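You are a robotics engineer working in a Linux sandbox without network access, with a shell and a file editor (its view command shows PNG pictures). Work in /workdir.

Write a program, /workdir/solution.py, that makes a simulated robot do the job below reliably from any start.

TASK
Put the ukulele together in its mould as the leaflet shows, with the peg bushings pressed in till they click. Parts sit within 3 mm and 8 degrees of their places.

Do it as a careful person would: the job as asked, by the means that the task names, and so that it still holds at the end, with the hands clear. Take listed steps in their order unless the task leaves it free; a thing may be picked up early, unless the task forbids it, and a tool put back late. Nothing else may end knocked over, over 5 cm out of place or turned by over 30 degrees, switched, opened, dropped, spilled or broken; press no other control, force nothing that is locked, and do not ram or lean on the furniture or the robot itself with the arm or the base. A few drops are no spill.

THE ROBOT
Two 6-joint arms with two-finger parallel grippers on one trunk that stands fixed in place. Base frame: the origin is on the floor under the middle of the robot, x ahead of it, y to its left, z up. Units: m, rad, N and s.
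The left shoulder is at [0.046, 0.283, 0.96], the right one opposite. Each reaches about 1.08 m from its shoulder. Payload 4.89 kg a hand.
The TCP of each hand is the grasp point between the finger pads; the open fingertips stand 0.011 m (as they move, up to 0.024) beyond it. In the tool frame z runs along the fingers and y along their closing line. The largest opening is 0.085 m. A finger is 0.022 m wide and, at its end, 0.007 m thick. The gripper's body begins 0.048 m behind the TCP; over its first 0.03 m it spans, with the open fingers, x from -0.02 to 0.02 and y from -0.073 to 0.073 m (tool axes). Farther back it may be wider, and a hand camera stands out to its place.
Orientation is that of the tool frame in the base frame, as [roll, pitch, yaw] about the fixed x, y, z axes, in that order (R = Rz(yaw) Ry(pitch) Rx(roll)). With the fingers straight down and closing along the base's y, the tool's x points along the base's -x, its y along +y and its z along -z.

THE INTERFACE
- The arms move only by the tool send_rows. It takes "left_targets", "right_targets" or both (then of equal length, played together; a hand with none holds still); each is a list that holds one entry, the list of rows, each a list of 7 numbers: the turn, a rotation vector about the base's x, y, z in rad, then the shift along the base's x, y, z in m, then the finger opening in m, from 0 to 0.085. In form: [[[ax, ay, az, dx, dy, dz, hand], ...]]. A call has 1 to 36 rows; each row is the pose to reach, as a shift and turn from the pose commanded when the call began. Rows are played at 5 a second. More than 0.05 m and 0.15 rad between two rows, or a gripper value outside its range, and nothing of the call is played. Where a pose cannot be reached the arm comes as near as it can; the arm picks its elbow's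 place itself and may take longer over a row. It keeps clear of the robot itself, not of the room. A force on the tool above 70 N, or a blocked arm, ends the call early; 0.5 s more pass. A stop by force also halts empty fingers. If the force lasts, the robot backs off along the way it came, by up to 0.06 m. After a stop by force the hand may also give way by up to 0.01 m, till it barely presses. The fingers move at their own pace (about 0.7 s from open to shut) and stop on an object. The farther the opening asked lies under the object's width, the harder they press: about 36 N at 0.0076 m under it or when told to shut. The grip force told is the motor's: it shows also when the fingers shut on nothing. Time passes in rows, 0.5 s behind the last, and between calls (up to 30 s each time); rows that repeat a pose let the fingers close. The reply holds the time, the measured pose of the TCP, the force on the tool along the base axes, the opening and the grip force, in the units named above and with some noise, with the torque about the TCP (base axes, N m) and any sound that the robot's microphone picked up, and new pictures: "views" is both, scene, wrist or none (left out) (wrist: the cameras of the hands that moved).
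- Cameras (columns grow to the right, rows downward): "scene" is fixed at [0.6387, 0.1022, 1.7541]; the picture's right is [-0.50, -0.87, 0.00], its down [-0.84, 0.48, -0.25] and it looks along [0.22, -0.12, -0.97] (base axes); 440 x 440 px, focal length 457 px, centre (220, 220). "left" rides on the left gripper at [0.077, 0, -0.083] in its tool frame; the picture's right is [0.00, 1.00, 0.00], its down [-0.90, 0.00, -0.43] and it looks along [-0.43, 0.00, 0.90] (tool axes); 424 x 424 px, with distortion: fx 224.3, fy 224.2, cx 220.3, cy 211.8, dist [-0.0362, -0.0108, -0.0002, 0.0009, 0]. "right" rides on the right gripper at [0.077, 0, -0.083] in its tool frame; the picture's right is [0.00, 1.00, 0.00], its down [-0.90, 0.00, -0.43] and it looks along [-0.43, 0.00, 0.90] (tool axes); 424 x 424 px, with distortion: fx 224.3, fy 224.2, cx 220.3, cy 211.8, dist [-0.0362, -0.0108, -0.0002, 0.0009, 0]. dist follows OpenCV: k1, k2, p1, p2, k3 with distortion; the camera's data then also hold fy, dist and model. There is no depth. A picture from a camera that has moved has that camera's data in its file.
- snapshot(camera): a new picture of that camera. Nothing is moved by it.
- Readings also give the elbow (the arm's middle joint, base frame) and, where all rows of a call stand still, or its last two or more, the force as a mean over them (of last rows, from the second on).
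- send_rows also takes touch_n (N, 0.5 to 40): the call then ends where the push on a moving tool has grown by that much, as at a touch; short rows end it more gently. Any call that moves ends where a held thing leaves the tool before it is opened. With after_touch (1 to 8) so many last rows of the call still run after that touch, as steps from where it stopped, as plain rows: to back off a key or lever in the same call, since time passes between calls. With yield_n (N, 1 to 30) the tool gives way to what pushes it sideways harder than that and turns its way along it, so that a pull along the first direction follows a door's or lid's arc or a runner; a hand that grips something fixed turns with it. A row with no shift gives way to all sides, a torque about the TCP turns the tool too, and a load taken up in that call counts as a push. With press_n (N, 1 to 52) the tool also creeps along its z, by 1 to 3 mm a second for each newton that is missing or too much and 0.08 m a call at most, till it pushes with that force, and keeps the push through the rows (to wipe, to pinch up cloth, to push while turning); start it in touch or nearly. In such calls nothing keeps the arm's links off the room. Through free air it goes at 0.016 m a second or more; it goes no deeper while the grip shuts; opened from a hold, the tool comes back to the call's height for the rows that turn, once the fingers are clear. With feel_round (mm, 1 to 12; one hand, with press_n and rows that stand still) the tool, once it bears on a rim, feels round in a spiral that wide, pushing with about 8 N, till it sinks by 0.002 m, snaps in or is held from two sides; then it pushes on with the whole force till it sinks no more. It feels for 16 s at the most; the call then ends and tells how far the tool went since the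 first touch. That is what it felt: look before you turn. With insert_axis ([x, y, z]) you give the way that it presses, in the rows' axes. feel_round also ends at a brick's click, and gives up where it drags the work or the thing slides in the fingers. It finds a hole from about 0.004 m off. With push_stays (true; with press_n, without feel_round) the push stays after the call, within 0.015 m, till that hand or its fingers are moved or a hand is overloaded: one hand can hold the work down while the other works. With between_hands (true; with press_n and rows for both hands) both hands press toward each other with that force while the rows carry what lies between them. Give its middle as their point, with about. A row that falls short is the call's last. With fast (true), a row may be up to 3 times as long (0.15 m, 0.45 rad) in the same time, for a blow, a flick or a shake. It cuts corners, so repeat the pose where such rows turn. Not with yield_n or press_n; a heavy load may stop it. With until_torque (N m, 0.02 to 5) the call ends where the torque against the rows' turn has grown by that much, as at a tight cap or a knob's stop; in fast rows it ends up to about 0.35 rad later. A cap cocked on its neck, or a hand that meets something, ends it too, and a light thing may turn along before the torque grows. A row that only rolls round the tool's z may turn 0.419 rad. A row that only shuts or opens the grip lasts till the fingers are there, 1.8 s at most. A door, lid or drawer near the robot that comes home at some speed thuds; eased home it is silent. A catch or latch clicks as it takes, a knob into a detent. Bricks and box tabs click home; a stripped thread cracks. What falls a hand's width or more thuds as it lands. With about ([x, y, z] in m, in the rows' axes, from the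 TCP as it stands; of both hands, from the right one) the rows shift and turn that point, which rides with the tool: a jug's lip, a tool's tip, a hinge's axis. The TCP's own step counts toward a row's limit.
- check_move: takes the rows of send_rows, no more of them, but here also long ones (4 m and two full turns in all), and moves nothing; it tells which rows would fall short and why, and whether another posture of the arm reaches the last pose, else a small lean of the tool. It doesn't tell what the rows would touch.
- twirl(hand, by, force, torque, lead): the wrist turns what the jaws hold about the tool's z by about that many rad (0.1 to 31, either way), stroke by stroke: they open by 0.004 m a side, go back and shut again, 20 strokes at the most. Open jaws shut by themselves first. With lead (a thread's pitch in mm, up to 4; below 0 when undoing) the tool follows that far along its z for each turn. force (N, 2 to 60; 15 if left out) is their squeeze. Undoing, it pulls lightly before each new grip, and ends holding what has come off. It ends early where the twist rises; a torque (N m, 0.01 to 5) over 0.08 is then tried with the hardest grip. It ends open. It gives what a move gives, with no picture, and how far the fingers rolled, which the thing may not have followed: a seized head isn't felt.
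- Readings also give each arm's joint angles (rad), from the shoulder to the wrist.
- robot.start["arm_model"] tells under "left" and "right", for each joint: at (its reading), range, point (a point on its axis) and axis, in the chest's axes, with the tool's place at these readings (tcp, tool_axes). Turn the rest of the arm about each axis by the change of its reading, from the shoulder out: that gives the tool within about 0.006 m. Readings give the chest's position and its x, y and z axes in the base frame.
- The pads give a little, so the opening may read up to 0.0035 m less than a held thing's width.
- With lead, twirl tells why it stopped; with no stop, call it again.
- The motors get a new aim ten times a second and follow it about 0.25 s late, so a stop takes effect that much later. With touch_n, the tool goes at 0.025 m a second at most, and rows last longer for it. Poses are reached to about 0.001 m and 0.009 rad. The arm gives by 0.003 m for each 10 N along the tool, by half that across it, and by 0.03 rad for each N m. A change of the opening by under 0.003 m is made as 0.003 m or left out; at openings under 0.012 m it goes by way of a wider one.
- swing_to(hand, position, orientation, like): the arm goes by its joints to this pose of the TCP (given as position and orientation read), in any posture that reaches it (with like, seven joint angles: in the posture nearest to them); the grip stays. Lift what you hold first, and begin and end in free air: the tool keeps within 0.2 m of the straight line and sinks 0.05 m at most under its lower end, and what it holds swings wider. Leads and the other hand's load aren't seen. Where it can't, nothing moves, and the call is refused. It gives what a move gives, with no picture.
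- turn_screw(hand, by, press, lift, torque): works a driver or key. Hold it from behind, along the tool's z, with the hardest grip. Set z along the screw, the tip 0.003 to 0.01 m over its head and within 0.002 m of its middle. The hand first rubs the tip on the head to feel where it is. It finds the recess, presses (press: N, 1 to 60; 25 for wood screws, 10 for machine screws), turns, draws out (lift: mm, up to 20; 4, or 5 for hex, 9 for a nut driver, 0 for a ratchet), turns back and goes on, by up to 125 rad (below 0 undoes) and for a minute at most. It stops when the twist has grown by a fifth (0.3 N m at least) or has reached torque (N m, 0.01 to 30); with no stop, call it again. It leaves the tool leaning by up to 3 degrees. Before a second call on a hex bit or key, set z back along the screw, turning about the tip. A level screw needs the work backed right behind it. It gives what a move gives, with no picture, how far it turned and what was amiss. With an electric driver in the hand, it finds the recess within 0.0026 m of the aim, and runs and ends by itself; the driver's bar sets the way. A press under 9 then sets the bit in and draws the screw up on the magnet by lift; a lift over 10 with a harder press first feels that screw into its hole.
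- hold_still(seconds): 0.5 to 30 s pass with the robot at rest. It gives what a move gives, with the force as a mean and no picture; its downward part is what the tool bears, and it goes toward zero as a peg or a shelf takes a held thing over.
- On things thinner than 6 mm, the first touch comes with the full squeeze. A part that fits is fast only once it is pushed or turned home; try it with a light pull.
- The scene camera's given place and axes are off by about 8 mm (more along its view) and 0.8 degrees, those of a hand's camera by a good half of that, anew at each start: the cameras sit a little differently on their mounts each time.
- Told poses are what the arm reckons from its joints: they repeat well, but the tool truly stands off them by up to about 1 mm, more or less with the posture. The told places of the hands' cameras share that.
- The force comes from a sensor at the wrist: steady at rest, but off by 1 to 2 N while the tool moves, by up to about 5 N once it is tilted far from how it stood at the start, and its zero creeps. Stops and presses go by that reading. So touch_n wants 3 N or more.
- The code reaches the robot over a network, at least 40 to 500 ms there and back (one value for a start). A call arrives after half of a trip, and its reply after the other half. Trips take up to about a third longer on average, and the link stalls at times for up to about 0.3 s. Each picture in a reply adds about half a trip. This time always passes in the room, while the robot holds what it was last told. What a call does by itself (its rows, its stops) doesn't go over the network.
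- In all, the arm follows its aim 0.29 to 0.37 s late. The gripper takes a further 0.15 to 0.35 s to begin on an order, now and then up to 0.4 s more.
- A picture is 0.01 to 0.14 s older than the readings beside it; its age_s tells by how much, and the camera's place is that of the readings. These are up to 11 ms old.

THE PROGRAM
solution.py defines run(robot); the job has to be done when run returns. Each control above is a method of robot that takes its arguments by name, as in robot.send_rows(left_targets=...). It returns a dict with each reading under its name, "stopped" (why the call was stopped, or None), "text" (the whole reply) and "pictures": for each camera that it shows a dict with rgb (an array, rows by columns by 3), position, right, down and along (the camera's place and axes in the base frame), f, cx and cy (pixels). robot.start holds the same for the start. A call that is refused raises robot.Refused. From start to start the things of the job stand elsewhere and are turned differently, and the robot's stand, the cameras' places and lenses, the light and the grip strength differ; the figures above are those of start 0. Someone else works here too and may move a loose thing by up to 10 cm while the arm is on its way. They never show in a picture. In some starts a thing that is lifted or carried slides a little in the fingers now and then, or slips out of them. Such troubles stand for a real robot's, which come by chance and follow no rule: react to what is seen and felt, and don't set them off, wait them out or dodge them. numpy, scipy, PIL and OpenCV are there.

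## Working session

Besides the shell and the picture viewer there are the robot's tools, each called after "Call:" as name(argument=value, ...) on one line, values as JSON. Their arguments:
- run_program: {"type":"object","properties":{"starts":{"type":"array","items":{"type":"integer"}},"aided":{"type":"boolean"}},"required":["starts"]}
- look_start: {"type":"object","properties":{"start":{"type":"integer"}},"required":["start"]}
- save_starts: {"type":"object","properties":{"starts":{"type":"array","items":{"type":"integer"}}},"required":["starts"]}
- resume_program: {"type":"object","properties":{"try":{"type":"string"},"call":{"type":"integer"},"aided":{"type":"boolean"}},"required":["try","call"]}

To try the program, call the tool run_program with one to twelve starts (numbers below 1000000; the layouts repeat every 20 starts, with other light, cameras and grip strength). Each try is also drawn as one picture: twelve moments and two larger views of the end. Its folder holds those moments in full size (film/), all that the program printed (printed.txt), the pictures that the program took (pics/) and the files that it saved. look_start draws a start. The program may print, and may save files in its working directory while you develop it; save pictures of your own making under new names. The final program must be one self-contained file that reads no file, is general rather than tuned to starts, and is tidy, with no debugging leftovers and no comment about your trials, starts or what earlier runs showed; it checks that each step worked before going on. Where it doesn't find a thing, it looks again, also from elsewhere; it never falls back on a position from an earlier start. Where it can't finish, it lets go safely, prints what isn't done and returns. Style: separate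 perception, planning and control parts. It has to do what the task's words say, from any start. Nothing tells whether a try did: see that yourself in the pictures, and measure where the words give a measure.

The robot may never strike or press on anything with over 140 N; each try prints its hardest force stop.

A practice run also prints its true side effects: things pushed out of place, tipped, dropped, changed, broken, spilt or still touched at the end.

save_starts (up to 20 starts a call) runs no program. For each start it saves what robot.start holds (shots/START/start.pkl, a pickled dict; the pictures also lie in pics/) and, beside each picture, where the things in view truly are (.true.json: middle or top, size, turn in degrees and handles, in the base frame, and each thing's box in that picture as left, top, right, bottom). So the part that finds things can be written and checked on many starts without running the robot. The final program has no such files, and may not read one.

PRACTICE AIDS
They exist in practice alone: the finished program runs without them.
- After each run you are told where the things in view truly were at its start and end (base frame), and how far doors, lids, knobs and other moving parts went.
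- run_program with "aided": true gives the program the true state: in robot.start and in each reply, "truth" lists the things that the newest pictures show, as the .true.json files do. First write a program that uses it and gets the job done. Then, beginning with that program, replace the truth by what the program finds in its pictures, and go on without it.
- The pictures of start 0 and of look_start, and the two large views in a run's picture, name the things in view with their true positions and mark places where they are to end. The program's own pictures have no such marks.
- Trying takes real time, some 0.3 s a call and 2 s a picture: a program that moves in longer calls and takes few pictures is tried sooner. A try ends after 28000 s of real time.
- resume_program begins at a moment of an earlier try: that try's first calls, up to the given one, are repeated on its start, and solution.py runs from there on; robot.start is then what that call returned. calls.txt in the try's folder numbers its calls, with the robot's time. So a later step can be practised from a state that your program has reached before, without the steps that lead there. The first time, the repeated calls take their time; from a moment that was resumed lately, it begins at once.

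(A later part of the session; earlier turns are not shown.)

```bash
cd /workdir/dev; cat src/a_base.py src/d_hand.py src/e_kit.py
```

```text
"""Assembles the soprano ukulele in its mould, in the order of the leaflet.

The file has five parts: geometry, the kit's drawings, perception, planning and control.
Lengths are in metres and angles in radians, except in the drawings, which are in millimetres.
"""
from copy import copy
from dataclasses import dataclass, field
from functools import lru_cache

import cv2
import numpy as np
from scipy.interpolate import CubicSpline
from scipy.spatial import ConvexHull, cKDTree
from scipy.spatial.transform import Rotation

# ======================================================================================
# Geometry
# ======================================================================================

MM = 1e-3
DEG = np.pi / 180
X, Y, Z = np.eye(3)


def unit(v):
    v = np.asarray(v, float)
    return v / np.maximum(np.linalg.norm(v, axis=-1, keepdims=True), 1e-12)


def turn(vector):
    """The rotation matrix of a rotation vector."""
    return Rotation.from_rotvec(np.asarray(vector, float)).as_matrix()


def turn_vector(matrix):
    return Rotation.from_matrix(matrix).as_rotvec()


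def turn_between(a, b):
    """The least rotation that takes one direction to another."""
    axis = np.cross(a, b)
    return turn(unit(axis) * np.arctan2(np.linalg.norm(axis), a @ b))


def wrap(angle, period=2 * np.pi):
    return (angle + period / 2) % period - period / 2


def heading(angle):
    return np.array([np.cos(angle), np.sin(angle), 0.0])


def bearing(vector):
    return float(np.arctan2(vector[1], vector[0]))


class Pose:
    """A rigid placement: position p and rotation matrix R."""

    def __init__(self, p=(0, 0, 0), R=None):
        self.p = np.array(p, float)
        self.R = np.eye(3) if R is None else np.array(R, float)

    @staticmethod
    def level(p, yaw):
        return Pose(p, turn(Z * yaw))

    def __matmul__(self, other):
        return Pose(self.p + self.R @ other.p, self.R @ other.R)

    def __call__(self, points):
        return np.asarray(points) @ self.R.T + self.p

    @property
    def inv(self):
        return Pose(-self.p @ self.R, self.R.T)

    @property
    def yaw(self):
        return bearing(self.R[:, 0])

    @property
    def tilt(self):
        return float(np.arccos(np.clip(self.R[2, 2], -1, 1)))

    def shifted(self, step):
        return Pose(self.p + step, self.R)

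    def at_height(self, z):
        return Pose(np.r_[self.p[:2], z], self.R)

    def toward(self, other, share):
        """The pose that lies this share of the way to the other."""
        return Pose(self.p + (other.p - self.p) * share, turn(turn_vector(other.R @ self.R.T) * share) @ self.R)

    def apart(self, other):
        """The distance and the angle to the other pose."""
        return np.linalg.norm(other.p - self.p), np.linalg.norm(turn_vector(other.R @ self.R.T))

    def nudged(self, twist):
        """This pose shifted along and turned about its own axes."""
        return self @ Pose(twist[:3], turn(twist[3:]))




# The gripper, in its tool frame.
CAMERA_MOUNT = Pose([0.0769, 0, -0.0834], [[0, -0.9026, -0.4305], [1, 0, 0], [0, -0.4305, 0.9026]])
WIDEST = 0.085
FINGER_WIDTH = 0.022


def fingertip(opening):
    """How far the fingertips stand beyond the TCP; they swing forward as they close."""
    return np.sqrt(0.0575 ** 2 - (0.037 - (WIDEST - opening) / 2) ** 2) - 0.033


def hand_pieces(opening):
    """The gripper as convex pieces: fingers, their links, the body and the camera."""
    y, tip = opening / 2 / MM, fingertip(opening) / MM
    sections = [
        (11, [(y, tip), (y + 7, tip), (y + 7, tip - 38), (y, tip - 38)]),
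        (8, [(y + 7, tip - 4), (y + 13, tip - 8), (y + 16, tip - 38), (y + 2, tip - 38)]),
        (14, [(y + 2, tip - 36), (y + 14, tip - 36), (y + 31, tip - 48), (y + 31, tip - 57), (y + 2, tip - 52)]),
        (20, [(y + 1, tip - 42), (y + 8, tip - 38), (y + 15, tip - 45), (21, -78), (6, -74)]),
        (14, [(y + 20, tip - 47), (y + 31, tip - 48), (58 + y / 4, -62 - y / 2), (58 + y / 4, -95), (28, -90)]),
    ]
    pieces = [np.array([(x, side * a, b) for x in (-half, half) for a, b in corners]) * MM
              for half, corners in sections for side in (-1, 1)]
    return pieces + [block(0, 0, 62, 32, -80, -58), turned((76, -63), (76, -190))]


CAMERA_HOUSING = block(70, 0, 64, 56, -135, -70)


def finger_edges(opening):
    """The edges of the fingers that show in the hand's own camera."""
    y, tip = opening / 2 / MM, fingertip(opening) / MM
    lines = []
    for side in (-1, 1):
        for a, b, outward, tint, count in [
                ((-11, 0.08, -7), (-11, 0.08, -30), -X, DARKER, 8),
                ((-5, -0.12, -0.38), (4, -0.12, -0.38), Z, DARKER, 5),
                ((11, 1.43, -8), (11, 1.43, -33), -Y, LIGHTER, 8),
                ((11, 6.64, -18), (11, 6.64, -33), Y, LIGHTER, 8),
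                ((11, 2.5, -37.5), (11, 5.8, -37.5), -Z, LIGHTER, 4)]:
            mirror = np.array([1, side, 1])
            lines.append(line(np.add(a, (0, y, tip)) * mirror, np.add(b, (0, y, tip)) * mirror,
                              outward * mirror, tint, count))
    return Shape(*lines)


def ahead(tool):
    """The level direction that is up in the picture of the tool's camera."""
    return unit(np.cross(Z, tool.R[:, 1]))


def way_out(tool):
    """The steepest way up between the pads."""
    return unit(Z - tool.R[:, 1] * tool.R[2, 1])


@dataclass(eq=False)
class Pinch:
    """Where a part may be held (mm). Without a closing line it is round and any will do.

    'depth' is how far below the point the fingers reach, 'gap' how much wider they come.
    A part is put in only by a pinch that holds it 'steady'.
    """
    point: tuple
    closing: np.ndarray | None
    width: float
    depth: float
    gap: float = 9.0
    cost: float = 0.0
    steady: bool = True


@dataclass(eq=False)
class Kind:
    """The drawing of a part, with its underside at z = 0.

    'rests' are the heights (mm) above the bench at which it may stand, 'pocket' is how deep it
    stands in the tray, 'turns' the number of ways round that it fits (0: any) and 'grain' the
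    mesh (mm) on which it is searched. 'slant' is how far (degrees) it may lie from level.
    """
    name: str
    shape: Shape
    pieces: list
    pinches: list = field(default_factory=list)
    rests: tuple = (0,)
    pocket: float = 0.0
    turns: int = 1
    grain: float = 3.0
    slant: float = 0.1
    in_hand: Shape | None = None

    def __post_init__(self):
        self.corners = np.concatenate(self.pieces)
        self.middle = (self.corners.min(0) + self.corners.max(0)) / 2
        self.radius = np.linalg.norm(self.corners - self.middle, axis=1).max()


def mirrored(points):
    return np.r_[points, np.asarray(points)[::-1] * (1, -1)]


# The mould, the body, the soundboard and the neck share their x and y: x runs from the neck
# joint toward the tail.
WAIST = np.array([(0.55, 0), (0.71, 15), (1.87, 31.88), (4.93, 42.54), (12.63, 53.31), (25.27, 61.23),
                  (42, 64.15), (59.9, 61.59), (77.88, 55.55), (94.01, 52.26), (110.41, 55.45),
                  (130.38, 66.26), (152.04, 77.89), (178, 82.15), (202.09, 77.72), (220.28, 65.27),
                  (232.86, 46.37), (239.81, 22.25), (240.28, 0)]) * (1, -1)
HEAD = np.array([(-289.14, 0), (-285.5, 10.18), (-281.48, 20), (-276.96, 25.92), (-266, 28.06),
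                 (-240, 27.83), (-217.96, 26.29), (-209.62, 24.26), (-204.59, 20)]) * (1, -1)
PEG_PLACES = [(x, y) for x in (-260.8, -223.85) for y in (15, -15)]
NOTCHES = [(42.88, 61), (178.81, 79)]
BRACE_SECTION = (7, 11.7)
NECK_DOWELS = (-170.62, -14.66)
PIN_ROW = (21, 7, -7, -21)
BOARD, NEST, REST, RIM = 12, 37.1, 51.7, 64.3
NECK_TOP, HEAD_TOP, BRIDGE_TOP = 52.1, 49.25, 8.5


def draw_mould():
    side, lining, inner = curve(WAIST, 3.0), curve(WAIST, 2.0), curve(WAIST, 7.5)
    outlines = [box(x, y, 16.5, 7.05, NEST, DARKER) for x, y in PEG_PLACES]
    outlines += [
        box(-242.33, 0, 77.2, 60.5, NEST, LIGHTER, pitch=5, margin=4),
        Outline([(23.5, -45), (23.5, 45)], RIM, LIGHTER, closed=False, pitch=4),
        Outline([(227.5, 35), (227.5, -35)], RIM, LIGHTER, closed=False, pitch=4),
        *both_sides([(12.7, 0), (12.7, -9.7), (0, -7)], RIM, LIGHTER, pitch=1.5, margin=1.5)]
    for stretch in (lining[4:21], lining[25:60], lining[64:]):
        outlines += both_sides(stretch, RIM, LIGHTER, pitch=99)
    for x, y in NOTCHES:
        for cheek in ([(x - 3.75, -y), (x - 3.75, 4 - y)], [(x + 3.75, 4 - y), (x + 3.75, -y)]):
            outlines += both_sides(cheek, RIM, LIGHTER, pitch=1, margin=0.5)
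    pieces = [block(-158, 0, 274, 71, 0, BOARD),
              prism(mirrored([(-21, -35), (-13, -84), (128, -94), (257, -94)]), 0, BOARD),
              block(-242.33, 0, 77.2, 60.5, BOARD, NEST), block(-159, 0, 24, 32, BOARD, REST),
              prism(mirrored(side[side[:, 0] < 24]), BOARD, RIM),
              prism(mirrored(side[side[:, 0] > 227]), BOARD, RIM)]
    for y in (-1, 1):
        pieces += [prism(np.r_[side[k:k + 5], inner[k:k + 5]] * (1, y), BOARD, RIM) for k in range(16, 80, 4)]
        pieces += [turned((7, BOARD), (7, 74), x=x, y=y * out) for x, out in ((11.5, 58), (95, 56.5), (221, 72))]
    return Kind("mould", Shape(*outlines), pieces)


def draw_base_board():
    """What shows of the mould beside the neck."""
    return Shape(*both_sides([(-195, -35.2), (-23, -35.2)], BOARD, PALER, facing="none", pitch=4),
                 *both_sides([(-20.5, -40), (-14, -80)], BOARD, PALER, facing="none"),
                 *both_sides([(-11, -84.2), (20, -84.2)], BOARD, PALER, facing="none", pitch=3))


def draw_hollow():
    """The open body as it shows from afar: red inside its pale lining."""
    inner = curve(WAIST, 7.5, 36)
    inner = mirrored(inner[(inner[:, 0] > 23.5) & (inner[:, 0] < 228)])
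    return Kind("body", Shape(Outline(inner, RIM, REDDER, pitch=9)), [prism(inner, 0, RIM)], grain=4)


def draw_soundboard():
    side = curve(WAIST)
    shape = Shape(ring(82.8, 0, 43.3, 2.5, DARKER, count=40),
                  *[ring(164.3, y, 4.8, 2.5, DARKER, count=10) for y in PIN_ROW],
                  *both_sides(side[3:], 2.5, LIGHTER, pitch=99, facing="none"),
                  *both_sides([(13.4, 0), (13.4, -10.56), (0, -7.75)], 2.5, LIGHTER, pitch=2, margin=1.5, facing="none"))
    pieces = [prism(mirrored(bout[::3]), 0, 2.5) for bout in (side[side[:, 0] < 100], side[side[:, 0] > 90])]
    pinches = []
    for outer in mirrored(side[8:12]):
        closing = unit(np.array([82.8, 0]) - outer)
        width = np.linalg.norm(np.array([82.8, 0]) - outer) - 21
        pinches.append(Pinch((*(outer + closing * width / 2), 1.25), np.r_[closing, 0], width, 8, 12))
    return Kind("soundboard", shape, pieces, pinches, rests=(12, 0))


def dowel(x, y, foot):
    """A round-topped locating pin."""
    sections = [(3 * np.cos(angle), foot + 3.2 + 1.5 * np.sin(angle)) for angle in (0, 0.4, 0.8, 1.2, 1.5)]
    return Silhouette([turned((3, foot), *sections, x=x, y=y)], -REDDER, 0.8)


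def draw_neck_top():
    """What the fretboard is lined up with."""
    return Shape(*[dowel(x, 0, NECK_TOP) for x in NECK_DOWELS],
                 *both_sides([(-190, -18.08), (-5, -22.4)], NECK_TOP, REDDER, facing="none", pitch=8))


def draw_neck():
    head = curve(HEAD, count=30)
    shape = Shape(*[ring(x, y, 8.3, HEAD_TOP, DARKER) for x, y in PEG_PLACES],
                  *[dowel(x, 0, NECK_TOP) for x in NECK_DOWELS],
                  *both_sides([(-190, -18.06), (0, -22.54), (0, -6), (12.07, -8.5), (12.07, 0)], NECK_TOP, REDDER,
                              facing="none", pitch=3),
                  *both_sides(head, HEAD_TOP, REDDER, facing="none", pitch=99))
    pieces = [prism(mirrored(head[::3]), 37, HEAD_TOP), block(-197.3, 0, 3.6, 35, NECK_TOP, NECK_TOP + 3),
              prism(mirrored([(-205, -18), (0, -22.54)]), 32, NECK_TOP),
              block(-20, 0, 40, 43, 0, NECK_TOP), block(6, 0, 12, 17, 0, NECK_TOP)]
    return Kind("neck", shape, pieces, [Pinch((x, 0, NECK_TOP - 6), Y, 45 + x * 0.047, 10, 14) for x in (-115, -100)],
                slant=0.4)


def draw_fretboard():
    corners = mirrored([(-114.5, -17.96), (114.5, -23.51)])
    shape = Shape(Outline(corners, 4.7, REDDER, facing="none", pitch=4),
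                  *[ring(x, 0, 4.6, 4.7, LIGHTER, count=10) for x in (-35.67, -6.63, 31.15, 81.22)],
                  *[ring(x, 0, 3.5, 4.7, DARKER, count=8) for x in (-95.3, 60.68)])
    pinches = [Pinch((x, 0, 3), Y, 41.5 + x * 0.048, 3.2, 12, abs(x) / 40) for x in (0, -20, 20)]
    return Kind("fretboard", shape, [prism(corners, 0, 5)], pinches, rests=(12, 0), grain=2)


def draw_bridge():
    body = block(0, 0, 24, 70, 0, BRIDGE_TOP)
    shape = Shape(Silhouette([body], REDDER, 2.5), box(-6, 0, 3.53, 50.7, BRIDGE_TOP, DARKER, pitch=3),
                  *[ring(5.55, y, 5.1, BRIDGE_TOP, DARKER - REDDER, count=10) for y in PIN_ROW],
                  *[ring(0, y, 3.5, BRIDGE_TOP, DARKER - REDDER, count=8) for y in (-30, 30)])
    pinches = [Pinch((0, 0, 5.5), X, 24, 4.2), Pinch((0, 0, 5.5), Y, 70, 4.2)]
    return Kind("bridge", shape, [body], pinches, rests=(0, 14), grain=1.5)


def draw_bar(name, width, length, height, pinch):
    body = block(0, 0, width, length, 0, height)
    return Kind(name, Shape(Silhouette([body], PALER, width / 2.5)), [body], [pinch], rests=(11, 0), pocket=3, turns=2,
                grain=1.2, in_hand=Shape(Silhouette([body], EITHER, width / 8)))


def draw_brace(name, length):
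    width, height = BRACE_SECTION
    body = block(0, 0, width, length, 0, height)
    sides = np.array([X, -X, Z, -Z])
    faces = [Silhouette([body[(body - body.mean(0)) @ side > 0]], PALER, 2.5) for side in sides]

    def nearest_face(eye):
        return faces[np.argmax(sides @ eye)](eye)

    places = [y for y in np.arange(-60, 61, 10) if abs(y) < length / 2 - 12]
    pinches = [Pinch((0, y, z), closing, across, depth, cost=abs(y) / 20, steady=abs(y) < 25)
               for y in places for z, closing, across, depth in ((8, X, width, 4), (height / 2, Z, height, 2.8))]
    return Kind(name, Shape(nearest_face, Silhouette([body], WARMER, 5)), [body], pinches, rests=(8, 4, 0), turns=2,
                grain=2, slant=0.4, in_hand=Shape(Silhouette([body], EITHER, 0.9)))


def draw_peg():
    pieces = [block(0, 0, 16, 6.4, 0, 11.6), turned((13.1, 11.6), (13.1, 26.2)), turned((5, 26.2), (5, 49.7))]
    shape = Shape(Silhouette(pieces[1:], EITHER), ring(0, 0, 13.1, 26.2, WARMER), ring(0, 0, 3, 49.7, LIGHTER, count=8))
    in_hand = Shape(ring(0, 0, 13.1, 26.2, EITHER, count=24), ring(0, 0, 3.6, 49.7, LIGHTER, count=10))
    return Kind("tuning peg", shape, pieces, [Pinch((0, 0, 20), None, 13.1, 7)], rests=(5, 0), pocket=9, turns=2,
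                grain=1.2, in_hand=in_hand)


def draw_bushing():
    pieces = [turned((7.8, 0), (7.8, 6.8)), turned((12.4, 6.8), (12.4, 9.7))]
    shape = Shape(Silhouette(pieces, PALER), ring(0, 0, 5.6, 9.7, DARKER, count=12))
    return Kind("peg bushing", shape, pieces, [Pinch((0, 0, 8.2), None, 12.4, 3.5, 7)], rests=(14, 0), turns=0, grain=1.2)


def draw_pin():
    egg = [(7.8 * np.sqrt(1 - t * t), 25.5 + 5.5 * t) for t in (-0.85, -0.7, -0.4, 0, 0.4, 0.7, 0.88)]
    pieces = [turned((4.2, 0), (4.5, 21)), turned(*egg)]
    shape = Shape(Silhouette(pieces, DARKER), ring(0, 0, 2.8, 30.3, LIGHTER, count=8))
    return Kind("bridge pin", shape, pieces, [Pinch((0, 0, 25.5), None, 7.8, 5)], rests=(4,), pocket=10, turns=0, grain=1.0)


def draw_tray():
    posts = [(x, 18) for x in (38, 74, 110, 146)]
    shape = Shape(box(0, 0, 341, 68, 14, np.array([0, -1.0, 1.0]), pitch=8, facing="none"),
                  *[ring(x, y, 4.5, 20, WARMER, count=8) for x, y in posts])
    return Kind("tray", shape, [block(0, 0, 341, 68, 0, 14), *[turned((5, 14), (5, 21), x=x, y=y) for x, y in posts]], grain=2)


def draw_rack():
    shape = Shape(*[box(x, 0, 10, 56, 8, REDDER, pitch=3) for x in (-40, 40)], box(0, 0, 70, 18, 4, WARMER, pitch=4))
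    return Kind("rack", shape, [block(-40, 0, 10, 56, 0, 8), block(40, 0, 10, 56, 0, 8), block(0, 0, 70, 18, 0, 4)],
                turns=2, grain=2)


MOULD, HOLLOW, TRAY, RACK = draw_mould(), draw_hollow(), draw_tray(), draw_rack()
SOUNDBOARD, NECK, FRETBOARD, BRIDGE = draw_soundboard(), draw_neck(), draw_fretboard(), draw_bridge()
SHORT_BRACE, LONG_BRACE = BRACES = draw_brace("short brace", 122), draw_brace("long brace", 158)
PEG, BUSHING, PIN = draw_peg(), draw_bushing(), draw_pin()
NUT = draw_bar("nut", 4.8, 35.5, 9.5, Pinch((0, 0, 7.3), X, 4.8, 3))
SADDLE = draw_bar("saddle", 3, 49.6, 11.3, Pinch((0, 0, 8.8), X, 3, 3.6))


@dataclass(eq=False)
class Step:
    """One part's way into its host. All heights are in millimetres.

    The part meets its host at 'entry' above its seat, where its 'keys' have to be within
    'play' of their places. It may be let go 'early' above its seat, and hides up to 'sunk'.
    A 'lead_in' lists the (x, z) by which it passes its seat on the way down, 'views' the
    steps back and aside from which it is sighted, and 'nudge' is the force (N) that helps it over a rim.
    """
    kind: Kind
    host: Kind
    place: tuple
    entry: float
    keys: list
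    play: float = 0.25
    early: float = 0.0
    drops: bool = False
    sunk: float = 0.0
    lead_in: tuple = ()
    views: tuple = ((22, 0),)
    nudge: float = 8.0
    landmarks: Shape | None = None

    @property
    def seat(self):
        return Pose(np.array(self.place) * MM)


def leaflet():
    """The steps in the order of the leaflet."""
    steps = [Step(kind, MOULD, (x, 0, RIM - 11.7), 11.7, [(0, -y), (0, y)], early=1.5, sunk=11)
             for kind, (x, y) in zip(BRACES, NOTCHES)]
    steps += [Step(SOUNDBOARD, MOULD, (0, 0, RIM), 9.7, [(10, 0), (220, 0)], play=0.45, early=3.5)]
    steps += [Step(PEG, MOULD, (x, y, NEST - 10.1), 10.1, [(-7, 0), (7, 0)], sunk=10.1) for x, y in PEG_PLACES]
    steps += [Step(NECK, MOULD, (0, 0, RIM + 2.5 - NECK_TOP), NECK_TOP, [(6, 0)], play=0.4,
                   lead_in=((-1.6, 42), (-0.4, 29)), nudge=0, landmarks=draw_base_board())]
    steps += [Step(BUSHING, NECK, (x, y, HEAD_TOP - 6.8), 19.6, [(0, 0)], play=0.3, early=8, drops=True, sunk=6.8)
              for x, y in PEG_PLACES]
    steps += [Step(FRETBOARD, NECK, (-75.33, 0, NECK_TOP), 4.7, [(-95, 0), (61, 0)], play=0.3,
                   views=((130, 36), (22, 36)), landmarks=draw_neck_top()),
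              Step(BRIDGE, SOUNDBOARD, (158.75, 0, 2.5), 4.5, [(0, -30), (0, 30)]),
              Step(NUT, NECK, (-192.7, 0, NECK_TOP), 5, [(0, -15), (0, 15)], early=1.5, sunk=3,
                   views=((42, 0),)),
              Step(SADDLE, BRIDGE, (-6, 0, BRIDGE_TOP - 5), 5, [(0, -24), (0, 24)], early=0.5, sunk=5,
                   views=((60, 0),))]
    steps += [Step(PIN, BRIDGE, (5.55, y, BRIDGE_TOP - 22.3), 22.3, [(0, 0)], early=8, drops=True, sunk=22.3) for y in PIN_ROW]
    return steps
```

```bash
cd /workdir/dev; cat src/f_picture.py src/g_search.py src/h_bench.py
```

```text
# ======================================================================================
# Perception
# ======================================================================================

EDGE_NOISE = 0.5


def told_pose(data):
    axes = np.transpose([data["right"], data["down"], data["along"]])
    return Pose(data["position"], Rotation.from_matrix(axes).as_matrix())


class Picture:
    """A picture with its lens and the pose of its camera (x right, y down, z ahead)."""

    def __init__(self, data, camera, tool=None, opening=None):
        self.camera, self.tool, self.opening = camera, tool, opening
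        self.rgb = np.asarray(data["rgb"], np.float32)
        self.log = np.log(cv2.GaussianBlur(self.rgb, (0, 0), 0.6) + 12)
        self.focal = np.array([data["f"], data.get("fy", data["f"])])
        self.centre = np.array([data["cx"], data["cy"]]) - 0.5
        self.distortion = np.array(data.get("dist", np.zeros(5)), float)
        self.clear = np.ones(self.rgb.shape[:2], np.uint8)

    def pixels(self, points):
        """Where points, given in the camera's frame, show in the picture."""
        depth = np.maximum(points[..., 2], 5 * MM)
        x, y = points[..., 0] / depth, points[..., 1] / depth
        k1, k2, p1, p2, k3 = self.distortion
        r = np.minimum(x * x + y * y, 3.0)
        gain = 1 + r * (k1 + r * (k2 + r * k3))
        bent = np.stack([x * gain + 2 * p1 * x * y + p2 * (r + 2 * x * x),
                         y * gain + p1 * (r + 2 * y * y) + 2 * p2 * x * y], -1)
        return bent * self.focal + self.centre

    def aim(self, mount):
        """Places the camera of a hand's picture on its mount, and hides the hand."""
        self.camera = self.tool @ mount
        self.clear[:] = 1
        self.hide(self.tool, hand_pieces(self.opening))

    def uncovered(self):
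        """A copy in which nothing is hidden."""
        other = copy(self)
        other.clear = np.ones_like(self.clear)
        return other

    def project(self, points):
        return self.pixels(self.camera.inv(points))

    def hide(self, pose, pieces, margin=2):
        """Notes that these pieces cover what lies behind them."""
        placed = self.camera.inv @ pose
        for piece in pieces:
            points = placed(piece)
            points = points[points[:, 2] > 0.01]
            if len(points) > 2:
                outline = cv2.convexHull(np.int32(np.rint(self.pixels(points))))
                cv2.fillConvexPoly(self.clear, outline, 0)
                cv2.polylines(self.clear, [outline], True, 0, 2 * margin + 1)

    def sample(self, image, pixels, how=cv2.INTER_LINEAR):
        grid = np.asarray(pixels, np.float32).reshape(len(pixels), -1, 2)
        values = cv2.remap(image, grid, None, how)
        return values.reshape(pixels.shape[:-1] + image.shape[2:])

    def shows(self, pixels):
        size = np.array(self.clear.shape[::-1])
        inside = np.all((pixels > 4) & (pixels < size - 5), -1)
        return inside & (self.sample(self.clear, pixels, cv2.INTER_NEAREST) > 0)

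    def view_of(self, point):
        """How well a point shows: 0 if not at all, more from near and from above."""
        sight = self.camera.p - point
        return float(self.shows(self.project(point[None]))[0] * unit(sight)[2] ** 2 / np.linalg.norm(sight))

    def normals(self, edges, placed):
        """The pixels of the edges of a part (placed in the camera's frame) and their normals."""
        at = self.pixels(placed(edges.point))
        along = self.pixels(placed(edges.point + edges.tangent * 0.2 * MM)) - at
        out = self.pixels(placed(edges.point + edges.outward * 0.2 * MM)) - at
        normal = unit(along[:, ::-1] * (1, -1))
        return at, normal * np.where(np.sum(normal * out, 1) < 0, -1, 1)[:, None]

    def find_edges(self, at, normal, tint, span):
        """Looks along each normal for a step of the right tint.

        Returns how far out each step lies, in pixels, and a weight that is 0 where none is.
        """
        offsets = np.arange(-span - 1.5, span + 1.6, 0.5)
        line = at[:, None] + offsets[None, :, None] * normal[:, None]
        side = normal[:, None, ::-1] * (0.7, -0.7)
        colour = sum(self.sample(self.rgb, line + k * side, cv2.INTER_CUBIC) for k in (-1, 0, 1)) / 3
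        log = np.log(np.maximum(colour, 0) + 12)
        change = log[:, :-4] - log[:, 4:]
        right_way = np.einsum("nkc,nc->nk", change, tint)
        right_way += ~tint.any(1)[:, None] * np.abs(change).mean(2)
        slope = np.linalg.norm(colour[:, :-4] + colour[:, 1:-3] - colour[:, 3:-1] - colour[:, 4:], axis=2)
        offsets = offsets[2:-2]
        peak = (slope[:, 1:-1] >= slope[:, :-2]) & (slope[:, 1:-1] > slope[:, 2:])
        merit = np.sqrt(np.maximum(right_way[:, 1:-1], 0)) * peak
        merit *= np.exp(-0.5 * (offsets[1:-1] / (0.8 * span)) ** 2)
        best = np.argmax(merit, 1) + 1
        rows = np.arange(len(at))
        low, mid, high = (slope[rows, best + k] for k in (-1, 0, 1))
        between = 0.25 * (low - high) / np.minimum(low - 2 * mid + high, -1e-6)
        weight = np.clip((right_way[rows, best] - 0.04) / 0.12, 0, 1) * peak[rows, best - 1]
        return offsets[best] + np.clip(between, -0.25, 0.25), weight


@dataclass
class Fit:
    """What a fit found: its values, the share of edges matched and how sure the values are."""
    values: np.ndarray
    match: float
    seen: int
    spread: np.ndarray


def fit_edges(views, prior, spans=(5, 3, 2, 1.5, 1.5), start=None):
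    """Finds the values that lay model edges on the edges in pictures.

    Each view is (picture, shape, place), where place(values) is the pose of the shape in
    that camera's frame. The values are expected near 0, give or take 'prior'.
    """
    prior = np.asarray(prior, float)
    values = np.zeros(len(prior)) if start is None else np.array(start, float)
    free = np.flatnonzero(prior > 0)
    spread = prior.copy()
    for span in spans:
        slopes, offsets, weights = [np.zeros((0, len(free)))], [np.zeros(0)], [np.zeros(0)]
        for picture, shape, place in views:
            placed = place(values)
            edges = shape(placed.inv.p)
            edges = edges.only(picture.shows(picture.pixels(placed(edges.point))))
            if not len(edges.point):
                continue
            at, normal = picture.normals(edges, placed)
            offset, weight = picture.find_edges(at, normal, edges.tint, span)
            steps = np.eye(len(prior))[free] * 1e-5
            moved = [picture.pixels(place(values + step)(edges.point)) - at for step in steps]
            slopes.append(np.einsum("pnk,nk->np", np.reshape(moved, (-1, len(at), 2)), normal) / 1e-5)
            offsets.append(offset)
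            weights.append(weight)
        slope, offset, weight = map(np.concatenate, (slopes, offsets, weights))
        step = np.zeros(len(free))
        for softness in (1.0, 0.5, 0.3, 0.25, 0.25):
            miss = offset - slope @ step
            trust = weight / (1 + (miss / (softness * span)) ** 2) ** 2 / EDGE_NOISE ** 2
            normal_matrix = slope.T @ (slope * trust[:, None]) + np.diag(prior[free] ** -2)
            step = np.linalg.solve(normal_matrix,
                                   slope.T @ (trust * offset) - values[free] / prior[free] ** 2)
        values[free] += step
        spread[free] = np.sqrt(np.diag(np.linalg.inv(normal_matrix)))
    matched = (np.abs(offset - slope @ step) < 0.8) & (weight > 0.2)
    return Fit(values, float(matched.sum() / max(len(matched), 1)), len(matched), spread)


def refit(shape, pose, pivot, pictures, prior, spans=(4, 2.5, 1.5, 1.5), start=None):
    """Moves the pose about the pivot's axes till the shape lies on its edges in the pictures."""
    local = pivot.inv @ pose
    views = [(picture, shape, lambda twist, eye=picture.camera.inv: eye @ pivot.nudged(twist) @ local)
             for picture in pictures]
    fit = fit_edges(views, prior, spans, start)
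    return pivot.nudged(fit.values) @ local, fit


def sureness(across, up, tilt, yaw):
    """A prior for refit, from millimetres and degrees."""
    return np.array([across * MM, across * MM, up * MM, tilt * DEG, tilt * DEG, yaw * DEG])


class Chart:
    """The edges of some pictures, laid onto level planes over a rectangle of the bench."""

    def __init__(self, pictures, low, high, grain):
        self.pictures, self.low, self.grain = pictures, np.array(low[:2]), grain
        xs, ys = (np.arange(a, b, grain) for a, b in zip(low[:2], high[:2]))
        self.cells = np.stack(np.meshgrid(xs, ys), -1)
        self.planes, self.slopes = {}, {}

    def plane(self, level):
        """Each picture's log colours on this plane, with how well it sees each cell."""
        if level not in self.planes:
            coarse = np.dstack([self.cells[::4, ::4], np.full(self.cells[::4, ::4].shape[:2], level)])
            self.planes[level] = []
            for picture in self.pictures:
                sight = picture.camera.p - coarse
                maps = np.dstack([picture.project(coarse), unit(sight)[..., 2] ** 4]).astype(np.float32)
                maps = cv2.warpAffine(maps, np.array([[4.0, 0, 0], [0, 4, 0]]), self.cells.shape[1::-1],
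                                      borderMode=cv2.BORDER_REPLICATE)
                weight = picture.shows(maps[..., :2]) * maps[..., 2]
                if weight.any():
                    blur = 0.4 * self.grain * picture.focal[0] / abs(sight[0, 0, 2])
                    colours = picture.sample(cv2.GaussianBlur(picture.log, (0, 0), blur), maps[..., :2])
                    self.planes[level].append((colours, weight))
        return self.planes[level]

    def slope(self, level, tint):
        """The direction in which the tint falls off on this plane, of length near 1 at an edge."""
        if (level, tint) not in self.slopes:
            total, weights = np.zeros((2, *self.cells.shape[:2]), np.float32), 0.02
            for colours, weight in self.plane(level):
                grey = colours @ np.float32(tint)
                fall = np.array([cv2.Sobel(grey, cv2.CV_32F, *way, scale=-1 / 8) for way in ((1, 0), (0, 1))])
                total += fall * (weight / (np.hypot(*fall) + 0.025))
                weights = weights + weight
            self.slopes[level, tint] = total / weights
        return self.slopes[level, tint]


def balanced(edges):
    """A choice of the edges, with shares such that a part's ends count as much as its sides."""
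    main = np.linalg.eigh(edges.outward.T @ edges.outward)[1][:, 2]
    is_side = np.abs(edges.outward @ main) > 0.7
    groups = [np.flatnonzero(member) for member in (is_side, ~is_side)]
    groups = [group[::len(group) // 40 + 1] for group in groups]
    return edges.only(np.concatenate(groups)), np.concatenate([np.full(len(group), 0.5 / len(group)) for group in groups])


def search(pictures, kind, stances, low, high, count=1, yaws=None):
    """The likeliest poses of a part whose middle lies between two corners, with their scores.

    A stance is a pose of the part with its middle over the origin; it is tried at the given
    yaws, else at all.
    """
    grain = kind.grain * MM
    pad = int(kind.radius / grain) + 2
    chart = Chart(pictures, np.subtract(low, pad * grain), np.add(high, pad * grain), grain)
    rows, columns = np.array(chart.cells.shape[:2]) - 2 * pad
    best, choice, tried = np.full((rows, columns), -1, np.float32), np.zeros((rows, columns), int), []
    for stance in stances:
        edges = kind.shape(stance.inv(stance.p * Z + Z))
        edges, shares = balanced(edges.only(edges.tint.any(1)))
        points, normals = stance(edges.point), unit(edges.outward @ stance.R.T * (1, 1, 0)) * shares[:, None]
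        slopes = [chart.slope(round(z / 0.003) * 0.003, tuple(tint)) for z, tint in zip(points[:, 2], edges.tint)]
        arm = np.hypot(*points[:, :2].T).max()
        span = 2 * np.pi / (kind.turns or 1) if stance.tilt < 0.1 else 2 * np.pi
        every = np.arange(0, span, 1.4 * grain / arm) if arm > 0.008 else [0.0]
        for yaw in every if yaws is None else yaws:
            spin = Pose.level((0, 0, 0), yaw)
            score = np.zeros((rows, columns), np.float32)
            for (i, j, _), normal, slope in zip(np.rint(spin(points) / grain).astype(int) + pad, spin(normals), slopes):
                for axis in (0, 1):
                    cv2.scaleAdd(slope[axis, j:j + rows, i:i + columns], normal[axis], score, score)
            choice[score > best] = len(tried)
            np.maximum(best, score, out=best)
            tried.append(spin @ stance)
    found = []
    for _ in range(count):
        row, column = np.unravel_index(best.argmax(), best.shape)
        place = chart.cells[row + pad, column + pad]
        found.append((float(best[row, column]), tried[choice[row, column]].shifted(np.r_[place, 0])))
        cv2.circle(best, (int(column), int(row)), int(min(kind.radius, 0.009) / grain) + 1, -1, -1)
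    return found


def standing(kind, height, R=np.eye(3)):
    """The stance of a part that is turned by R and rests at this height."""
    return Pose(np.r_[-(R @ kind.middle)[:2], height - (kind.corners @ R[2]).min()], R)


def pivot_of(kind, pose):
    """Level axes at the part's middle."""
    return Pose.level(pose(kind.middle), bearing(pose.R[:, 1]) - np.pi / 2)


def find_mould(scene):
    """The pose of the mould, roughly, from the scene camera's picture."""
    eye, along = scene.camera.p, scene.camera.R[:, 2]
    found = []
    for height in np.arange(0.55, 0.96, 0.05):
        middle = eye + along * (height - eye[2]) / along[2]
        found += search([scene], HOLLOW, [standing(HOLLOW, height)], middle - 0.4, middle + 0.4)
    pose = max(found, key=lambda entry: entry[0])[1]
    ray = unit(pose(HOLLOW.middle) - eye)
    tries = [pose.shifted(ray * step) for step in np.arange(-0.06, 0.061, 0.02)]
    fits = [refit(MOULD.shape, start, pivot_of(HOLLOW, start), [scene], sureness(15, 20, 0, 3), (3, 2, 1.5, 1))
            for start in tries]
    return max(fits, key=lambda entry: entry[1].match)


MOUNT_PRIOR = np.array([4, 4, 8, 7, 7, 7]) * MM


def fit_fingers(picture):
    """How a hand's camera sits, from the look of its fingers alone, as a twist of the mount."""
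    views = [(picture, finger_edges(picture.opening), lambda twist: CAMERA_MOUNT.nudged(twist).inv)]
    sideways = (-7, -3.5, 0, 3.5, 7)
    starts = [np.r_[x, y, z, 0, 0, 0] * MM for x in sideways for y in sideways for z in (-14, -7, 0, 7, 14)]
    fits = [fit_edges(views, MOUNT_PRIOR * (1, 1, 1, 0, 0, 0), (4, 2), start) for start in starts]
    fits = [fit_edges(views, MOUNT_PRIOR, (3, 2, 1.5), fit.values) for fit in sorted(fits, key=lambda f: -f.match)[:8]]
    return max(fits, key=lambda fit: fit.match).values


def calibrate(pictures, mould):
    """Finds how a hand's camera sits, and where the mould stands, from several views of it."""
    fingers = [picture.uncovered() for picture in pictures[:3]]
    twist = fit_fingers(fingers[0])
    for picture in pictures:
        picture.aim(CAMERA_MOUNT.nudged(twist))
    middle = mould(MOULD.middle)
    stances = [standing(MOULD, mould.p[2] + step) for step in np.arange(-30, 31, 7.5) * MM]
    mould = search(pictures, MOULD, stances, middle - 0.045, middle + 0.045, yaws=mould.yaw + np.arange(-4, 4.1, 0.5) * DEG)[0][1]
    views = [(picture, finger_edges(picture.opening), lambda v: CAMERA_MOUNT.nudged(v[:6]).inv) for picture in fingers]
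    views += [(picture, MOULD.shape,
               lambda v, tool=picture.tool: (tool @ CAMERA_MOUNT.nudged(v[:6])).inv @ mould.nudged(v[6:]))
              for picture in pictures]
    fit = fit_edges(views, np.r_[MOUNT_PRIOR, sureness(5, 5, 0.03, 1)], (6, 4, 3, 2, 1.5, 1.5), np.r_[twist, np.zeros(6)])
    found = mould.nudged(fit.values[6:])
    return CAMERA_MOUNT.nudged(fit.values[:6]), Pose.level(found.p, found.yaw), fit


@dataclass(eq=False)
class Thing:
    kind: Kind
    pose: Pose
    seated: bool = False

    @property
    def middle(self):
        return self.pose(self.kind.middle)

    @property
    def pieces(self):
        return [self.pose(piece) for piece in self.kind.pieces]


class Relief:
    """How high things stand on the bench, as a map."""
    CORNER, SIZE = np.array([0.2, -0.8]), (1600, 1200)

    def __init__(self, floor, pieces):
        self.heights = np.full(self.SIZE, floor, np.float32)
        for piece in sorted(pieces, key=lambda piece: piece[:, 2].max()):
            outline = cv2.convexHull(np.int32((piece[:, :2] - self.CORNER) / MM * 16))
            cv2.fillConvexPoly(self.heights, outline, float(max(piece[:, 2].max(), floor)), shift=4)
        self.widened = {0: self.heights}

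    def height(self, points, margin_mm=0):
        """The height of the highest thing within the margin of each point."""
        if margin_mm not in self.widened:
            disc = cv2.getStructuringElement(cv2.MORPH_ELLIPSE, (2 * margin_mm + 1,) * 2)
            self.widened[margin_mm] = cv2.dilate(self.heights, disc)
        cells = np.clip(np.rint((points[..., :2] - self.CORNER) / MM).astype(int), 0, np.array(self.SIZE[::-1]) - 1)
        return self.widened[margin_mm][cells[..., 1], cells[..., 0]]

    def clearance(self, points, margin_mm=0):
        return float(np.min(points[..., 2] - self.height(points, margin_mm)))


def cover(picture, things, level):
    """Hides what the things cover of all that lies under this level."""
    picture.hide(Pose(), [np.maximum(piece, (-9, -9, level)) for thing in things for piece in thing.pieces
                          if piece[:, 2].max() > level + 1.5 * MM], margin=1)


def best_views(pictures, point, count=3):
    return sorted(pictures, key=lambda picture: -picture.view_of(point))[:count]


def lying_frame(kind, pose):
    """Axes at a brace's middle, with y along it toward the robot's left and z up, and its half sizes."""
    along = pose.R[:, 1] * np.sign(pose.R[1, 1])
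    up = max(pose.R.T[::2], key=lambda axis: abs(axis[2]))
    up = up * np.sign(up[2])
    frame = Pose(pose(kind.middle), np.c_[np.cross(along, up), along, up])
    return frame, frame.inv(pose(kind.corners)).max(0)


def rested(kind, pose, ground):
    """The pose in which a brace at this place comes to rest on the ground."""
    frame, half = lying_frame(kind, pose)
    marks = np.linspace(-half[1], half[1], 81)
    heights = ground.height(frame(np.outer(marks, Y)), 1)
    slopes = np.tan(np.arange(-20, 20.1, 0.1) * DEG)
    levels = (heights - np.outer(slopes, marks)).max(1)
    best = np.argmin(levels + 1e-3 * np.abs(slopes))
    R = turn(Z * (bearing(frame.R[:, 1]) - np.pi / 2)) @ turn(X * np.arctan(slopes[best]))
    return Pose(np.r_[frame.p[:2], levels[best] + half[2]], R) @ frame.inv @ pose


def spot(pictures, kind, stances, low, high, count, ground):
    """The poses of up to count parts of a kind between two corners, best first."""
    prior = sureness(3, 0.3, kind.slant, 5)
    starts = search(pictures, kind, stances, low, high, count + 4)
    if kind in BRACES:
        starts += [search(pictures, kind, [stance], starts[0][1](kind.middle) - 0.015, starts[0][1](kind.middle) + 0.015)[0]
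                   for stance in stances]
    found = []
    for score, pose in starts:
        if score > 0.35:
            views = best_views(pictures, pose(kind.middle))
            for spans in [(5, 3), (3, 2, 1.5)][kind not in BRACES:]:
                pose = rested(kind, pose, ground) if kind in BRACES else pose
                pose, fit = refit(kind.shape.above(kind.pocket), pose, pivot_of(kind, pose), views, prior, spans)
            if fit.match > 0.5:
                found.append((score * fit.match, pose))
    chosen = []
    for _, pose in sorted(found, key=lambda entry: -entry[0]):
        if all(np.linalg.norm(pose(kind.middle) - other(kind.middle)) > 0.007 for other in chosen):
            chosen.append(pose)
    return chosen[:count]


class Bench:
    """What is known to stand on the bench."""
    SEARCH_ORDER = [SOUNDBOARD, NECK, TRAY, FRETBOARD, RACK, LONG_BRACE, SHORT_BRACE, BRIDGE, SADDLE, NUT,
                    BUSHING, PEG, PIN]
    AREA = np.array([(-400, -320, 0), (300, 160, 0)]) * MM

    def __init__(self, mould):
        self.mould, self.floor = mould, mould.p[2]
        self.things = [Thing(MOULD, mould, seated=True)]

    def of_kind(self, kind, seated):
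        return [thing for thing in self.things if thing.kind is kind and thing.seated == seated]

    def missing(self, kind):
        return (4 if kind in (PEG, BUSHING, PIN) else 1) - sum(thing.kind is kind for thing in self.things)

    def pieces(self, without=None):
        return [piece for thing in self.things if thing is not without for piece in thing.pieces]

    def stances(self, kind):
        found = [standing(kind, self.floor + rest * MM) for rest in kind.rests]
        if kind in BRACES:
            found += [standing(kind, self.floor + rest * MM, turn(Y * np.pi / 2)) for rest in (0, 8)]
        return found

    def take_stock(self, pictures, kinds=SEARCH_ORDER, around=None):
        """Looks in the pictures for all that is missing, on the whole bench or around a point."""
        corners = self.mould(self.AREA)
        low, high = (corners.min(0), corners.max(0)) if around is None else (around - 0.13, around + 0.13)
        masked = []
        for kind in filter(self.missing, kinds):
            for thing in self.things:
                if thing not in masked and thing.kind not in (TRAY, RACK):
                    masked.append(thing)
                    for picture in pictures:
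                        picture.hide(thing.pose, thing.kind.pieces, margin=0)
            ground = Relief(self.floor, self.pieces())
            for pose in spot(pictures, kind, self.stances(kind), low, high, self.missing(kind), ground):
                self.things.append(Thing(kind, self.squared(kind, pose)))

    def squared(self, kind, pose):
        """A peg in the tray hides its button, but the pocket holds that along the tray."""
        for tray in self.of_kind(TRAY, False):
            if kind is PEG and pose.p[2] > self.floor + 2 * MM:
                return Pose.level(pose.p, tray.pose.yaw)
        return pose


def relocate(thing, pictures, bench):
    """The pose of a loose thing that should still lie where it was; None if it doesn't."""
    kind = thing.kind
    for picture in pictures:
        cover(picture, [other for other in bench.things if other is not thing], thing.pose(kind.corners)[:, 2].max())
    yaw = 0 if kind.pinches[0].closing is None else 2
    pose, fit = refit(kind.shape.above(kind.pocket), thing.pose, pivot_of(kind, thing.pose), pictures,
                      sureness(2, 0.45, kind.slant, yaw), (6, 4, 2.5, 1.5, 1.5))
    return pose if fit.match > 0.5 and fit.seen > 10 else None


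def measure_held(picture, kind, expected, point):
    """The pose of a part that should be in the fingers; None if it doesn't show there."""
    across, up = picture.tool.R[:, 1], way_out(picture.tool)
    pivot = Pose(expected(point), np.c_[np.cross(across, up), across, up])
    sway = 2 * DEG if kind is PIN else 0.5 * DEG
    prior = [1.5 * MM, 0.5 * MM, 0.4 * MM, sway, max(sway, 0.8 * DEG), 0.5 * DEG]
    pose, fit = refit(kind.in_hand or kind.shape.on_any_ground, expected, pivot, [picture], prior, (4, 3, 2, 1.5, 1.5))
    return pose if fit.match > 0.4 and fit.seen > 2 else None


def measure_host(pictures, shape, pose, point):
    """Where a seated part is, as these pictures have it, most surely near the point."""
    prior = sureness(1.2, 0.6, 0.15, 0.3)
    found, fit = refit(shape, pose, Pose(point, pose.R), pictures, prior, (4, 3, 2, 1.5, 1.5))
    return found if fit.match > 0.4 and fit.seen > 10 else pose


def measure_seated(picture, step, seat):
    """The pose of a part that should be in its seat; None if it doesn't show there."""
    kind = step.kind
    yaw = 2 if kind.pinches[0].closing is not None else 0
    pose, fit = refit(kind.shape.above(step.sunk).on_any_ground, seat, pivot_of(kind, seat), [picture],
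                      sureness(1.5, 0.5, 0.3, yaw), (4, 3, 2, 1.5, 1.5))
    return pose if fit.match > 0.45 and fit.seen > 5 else None
```

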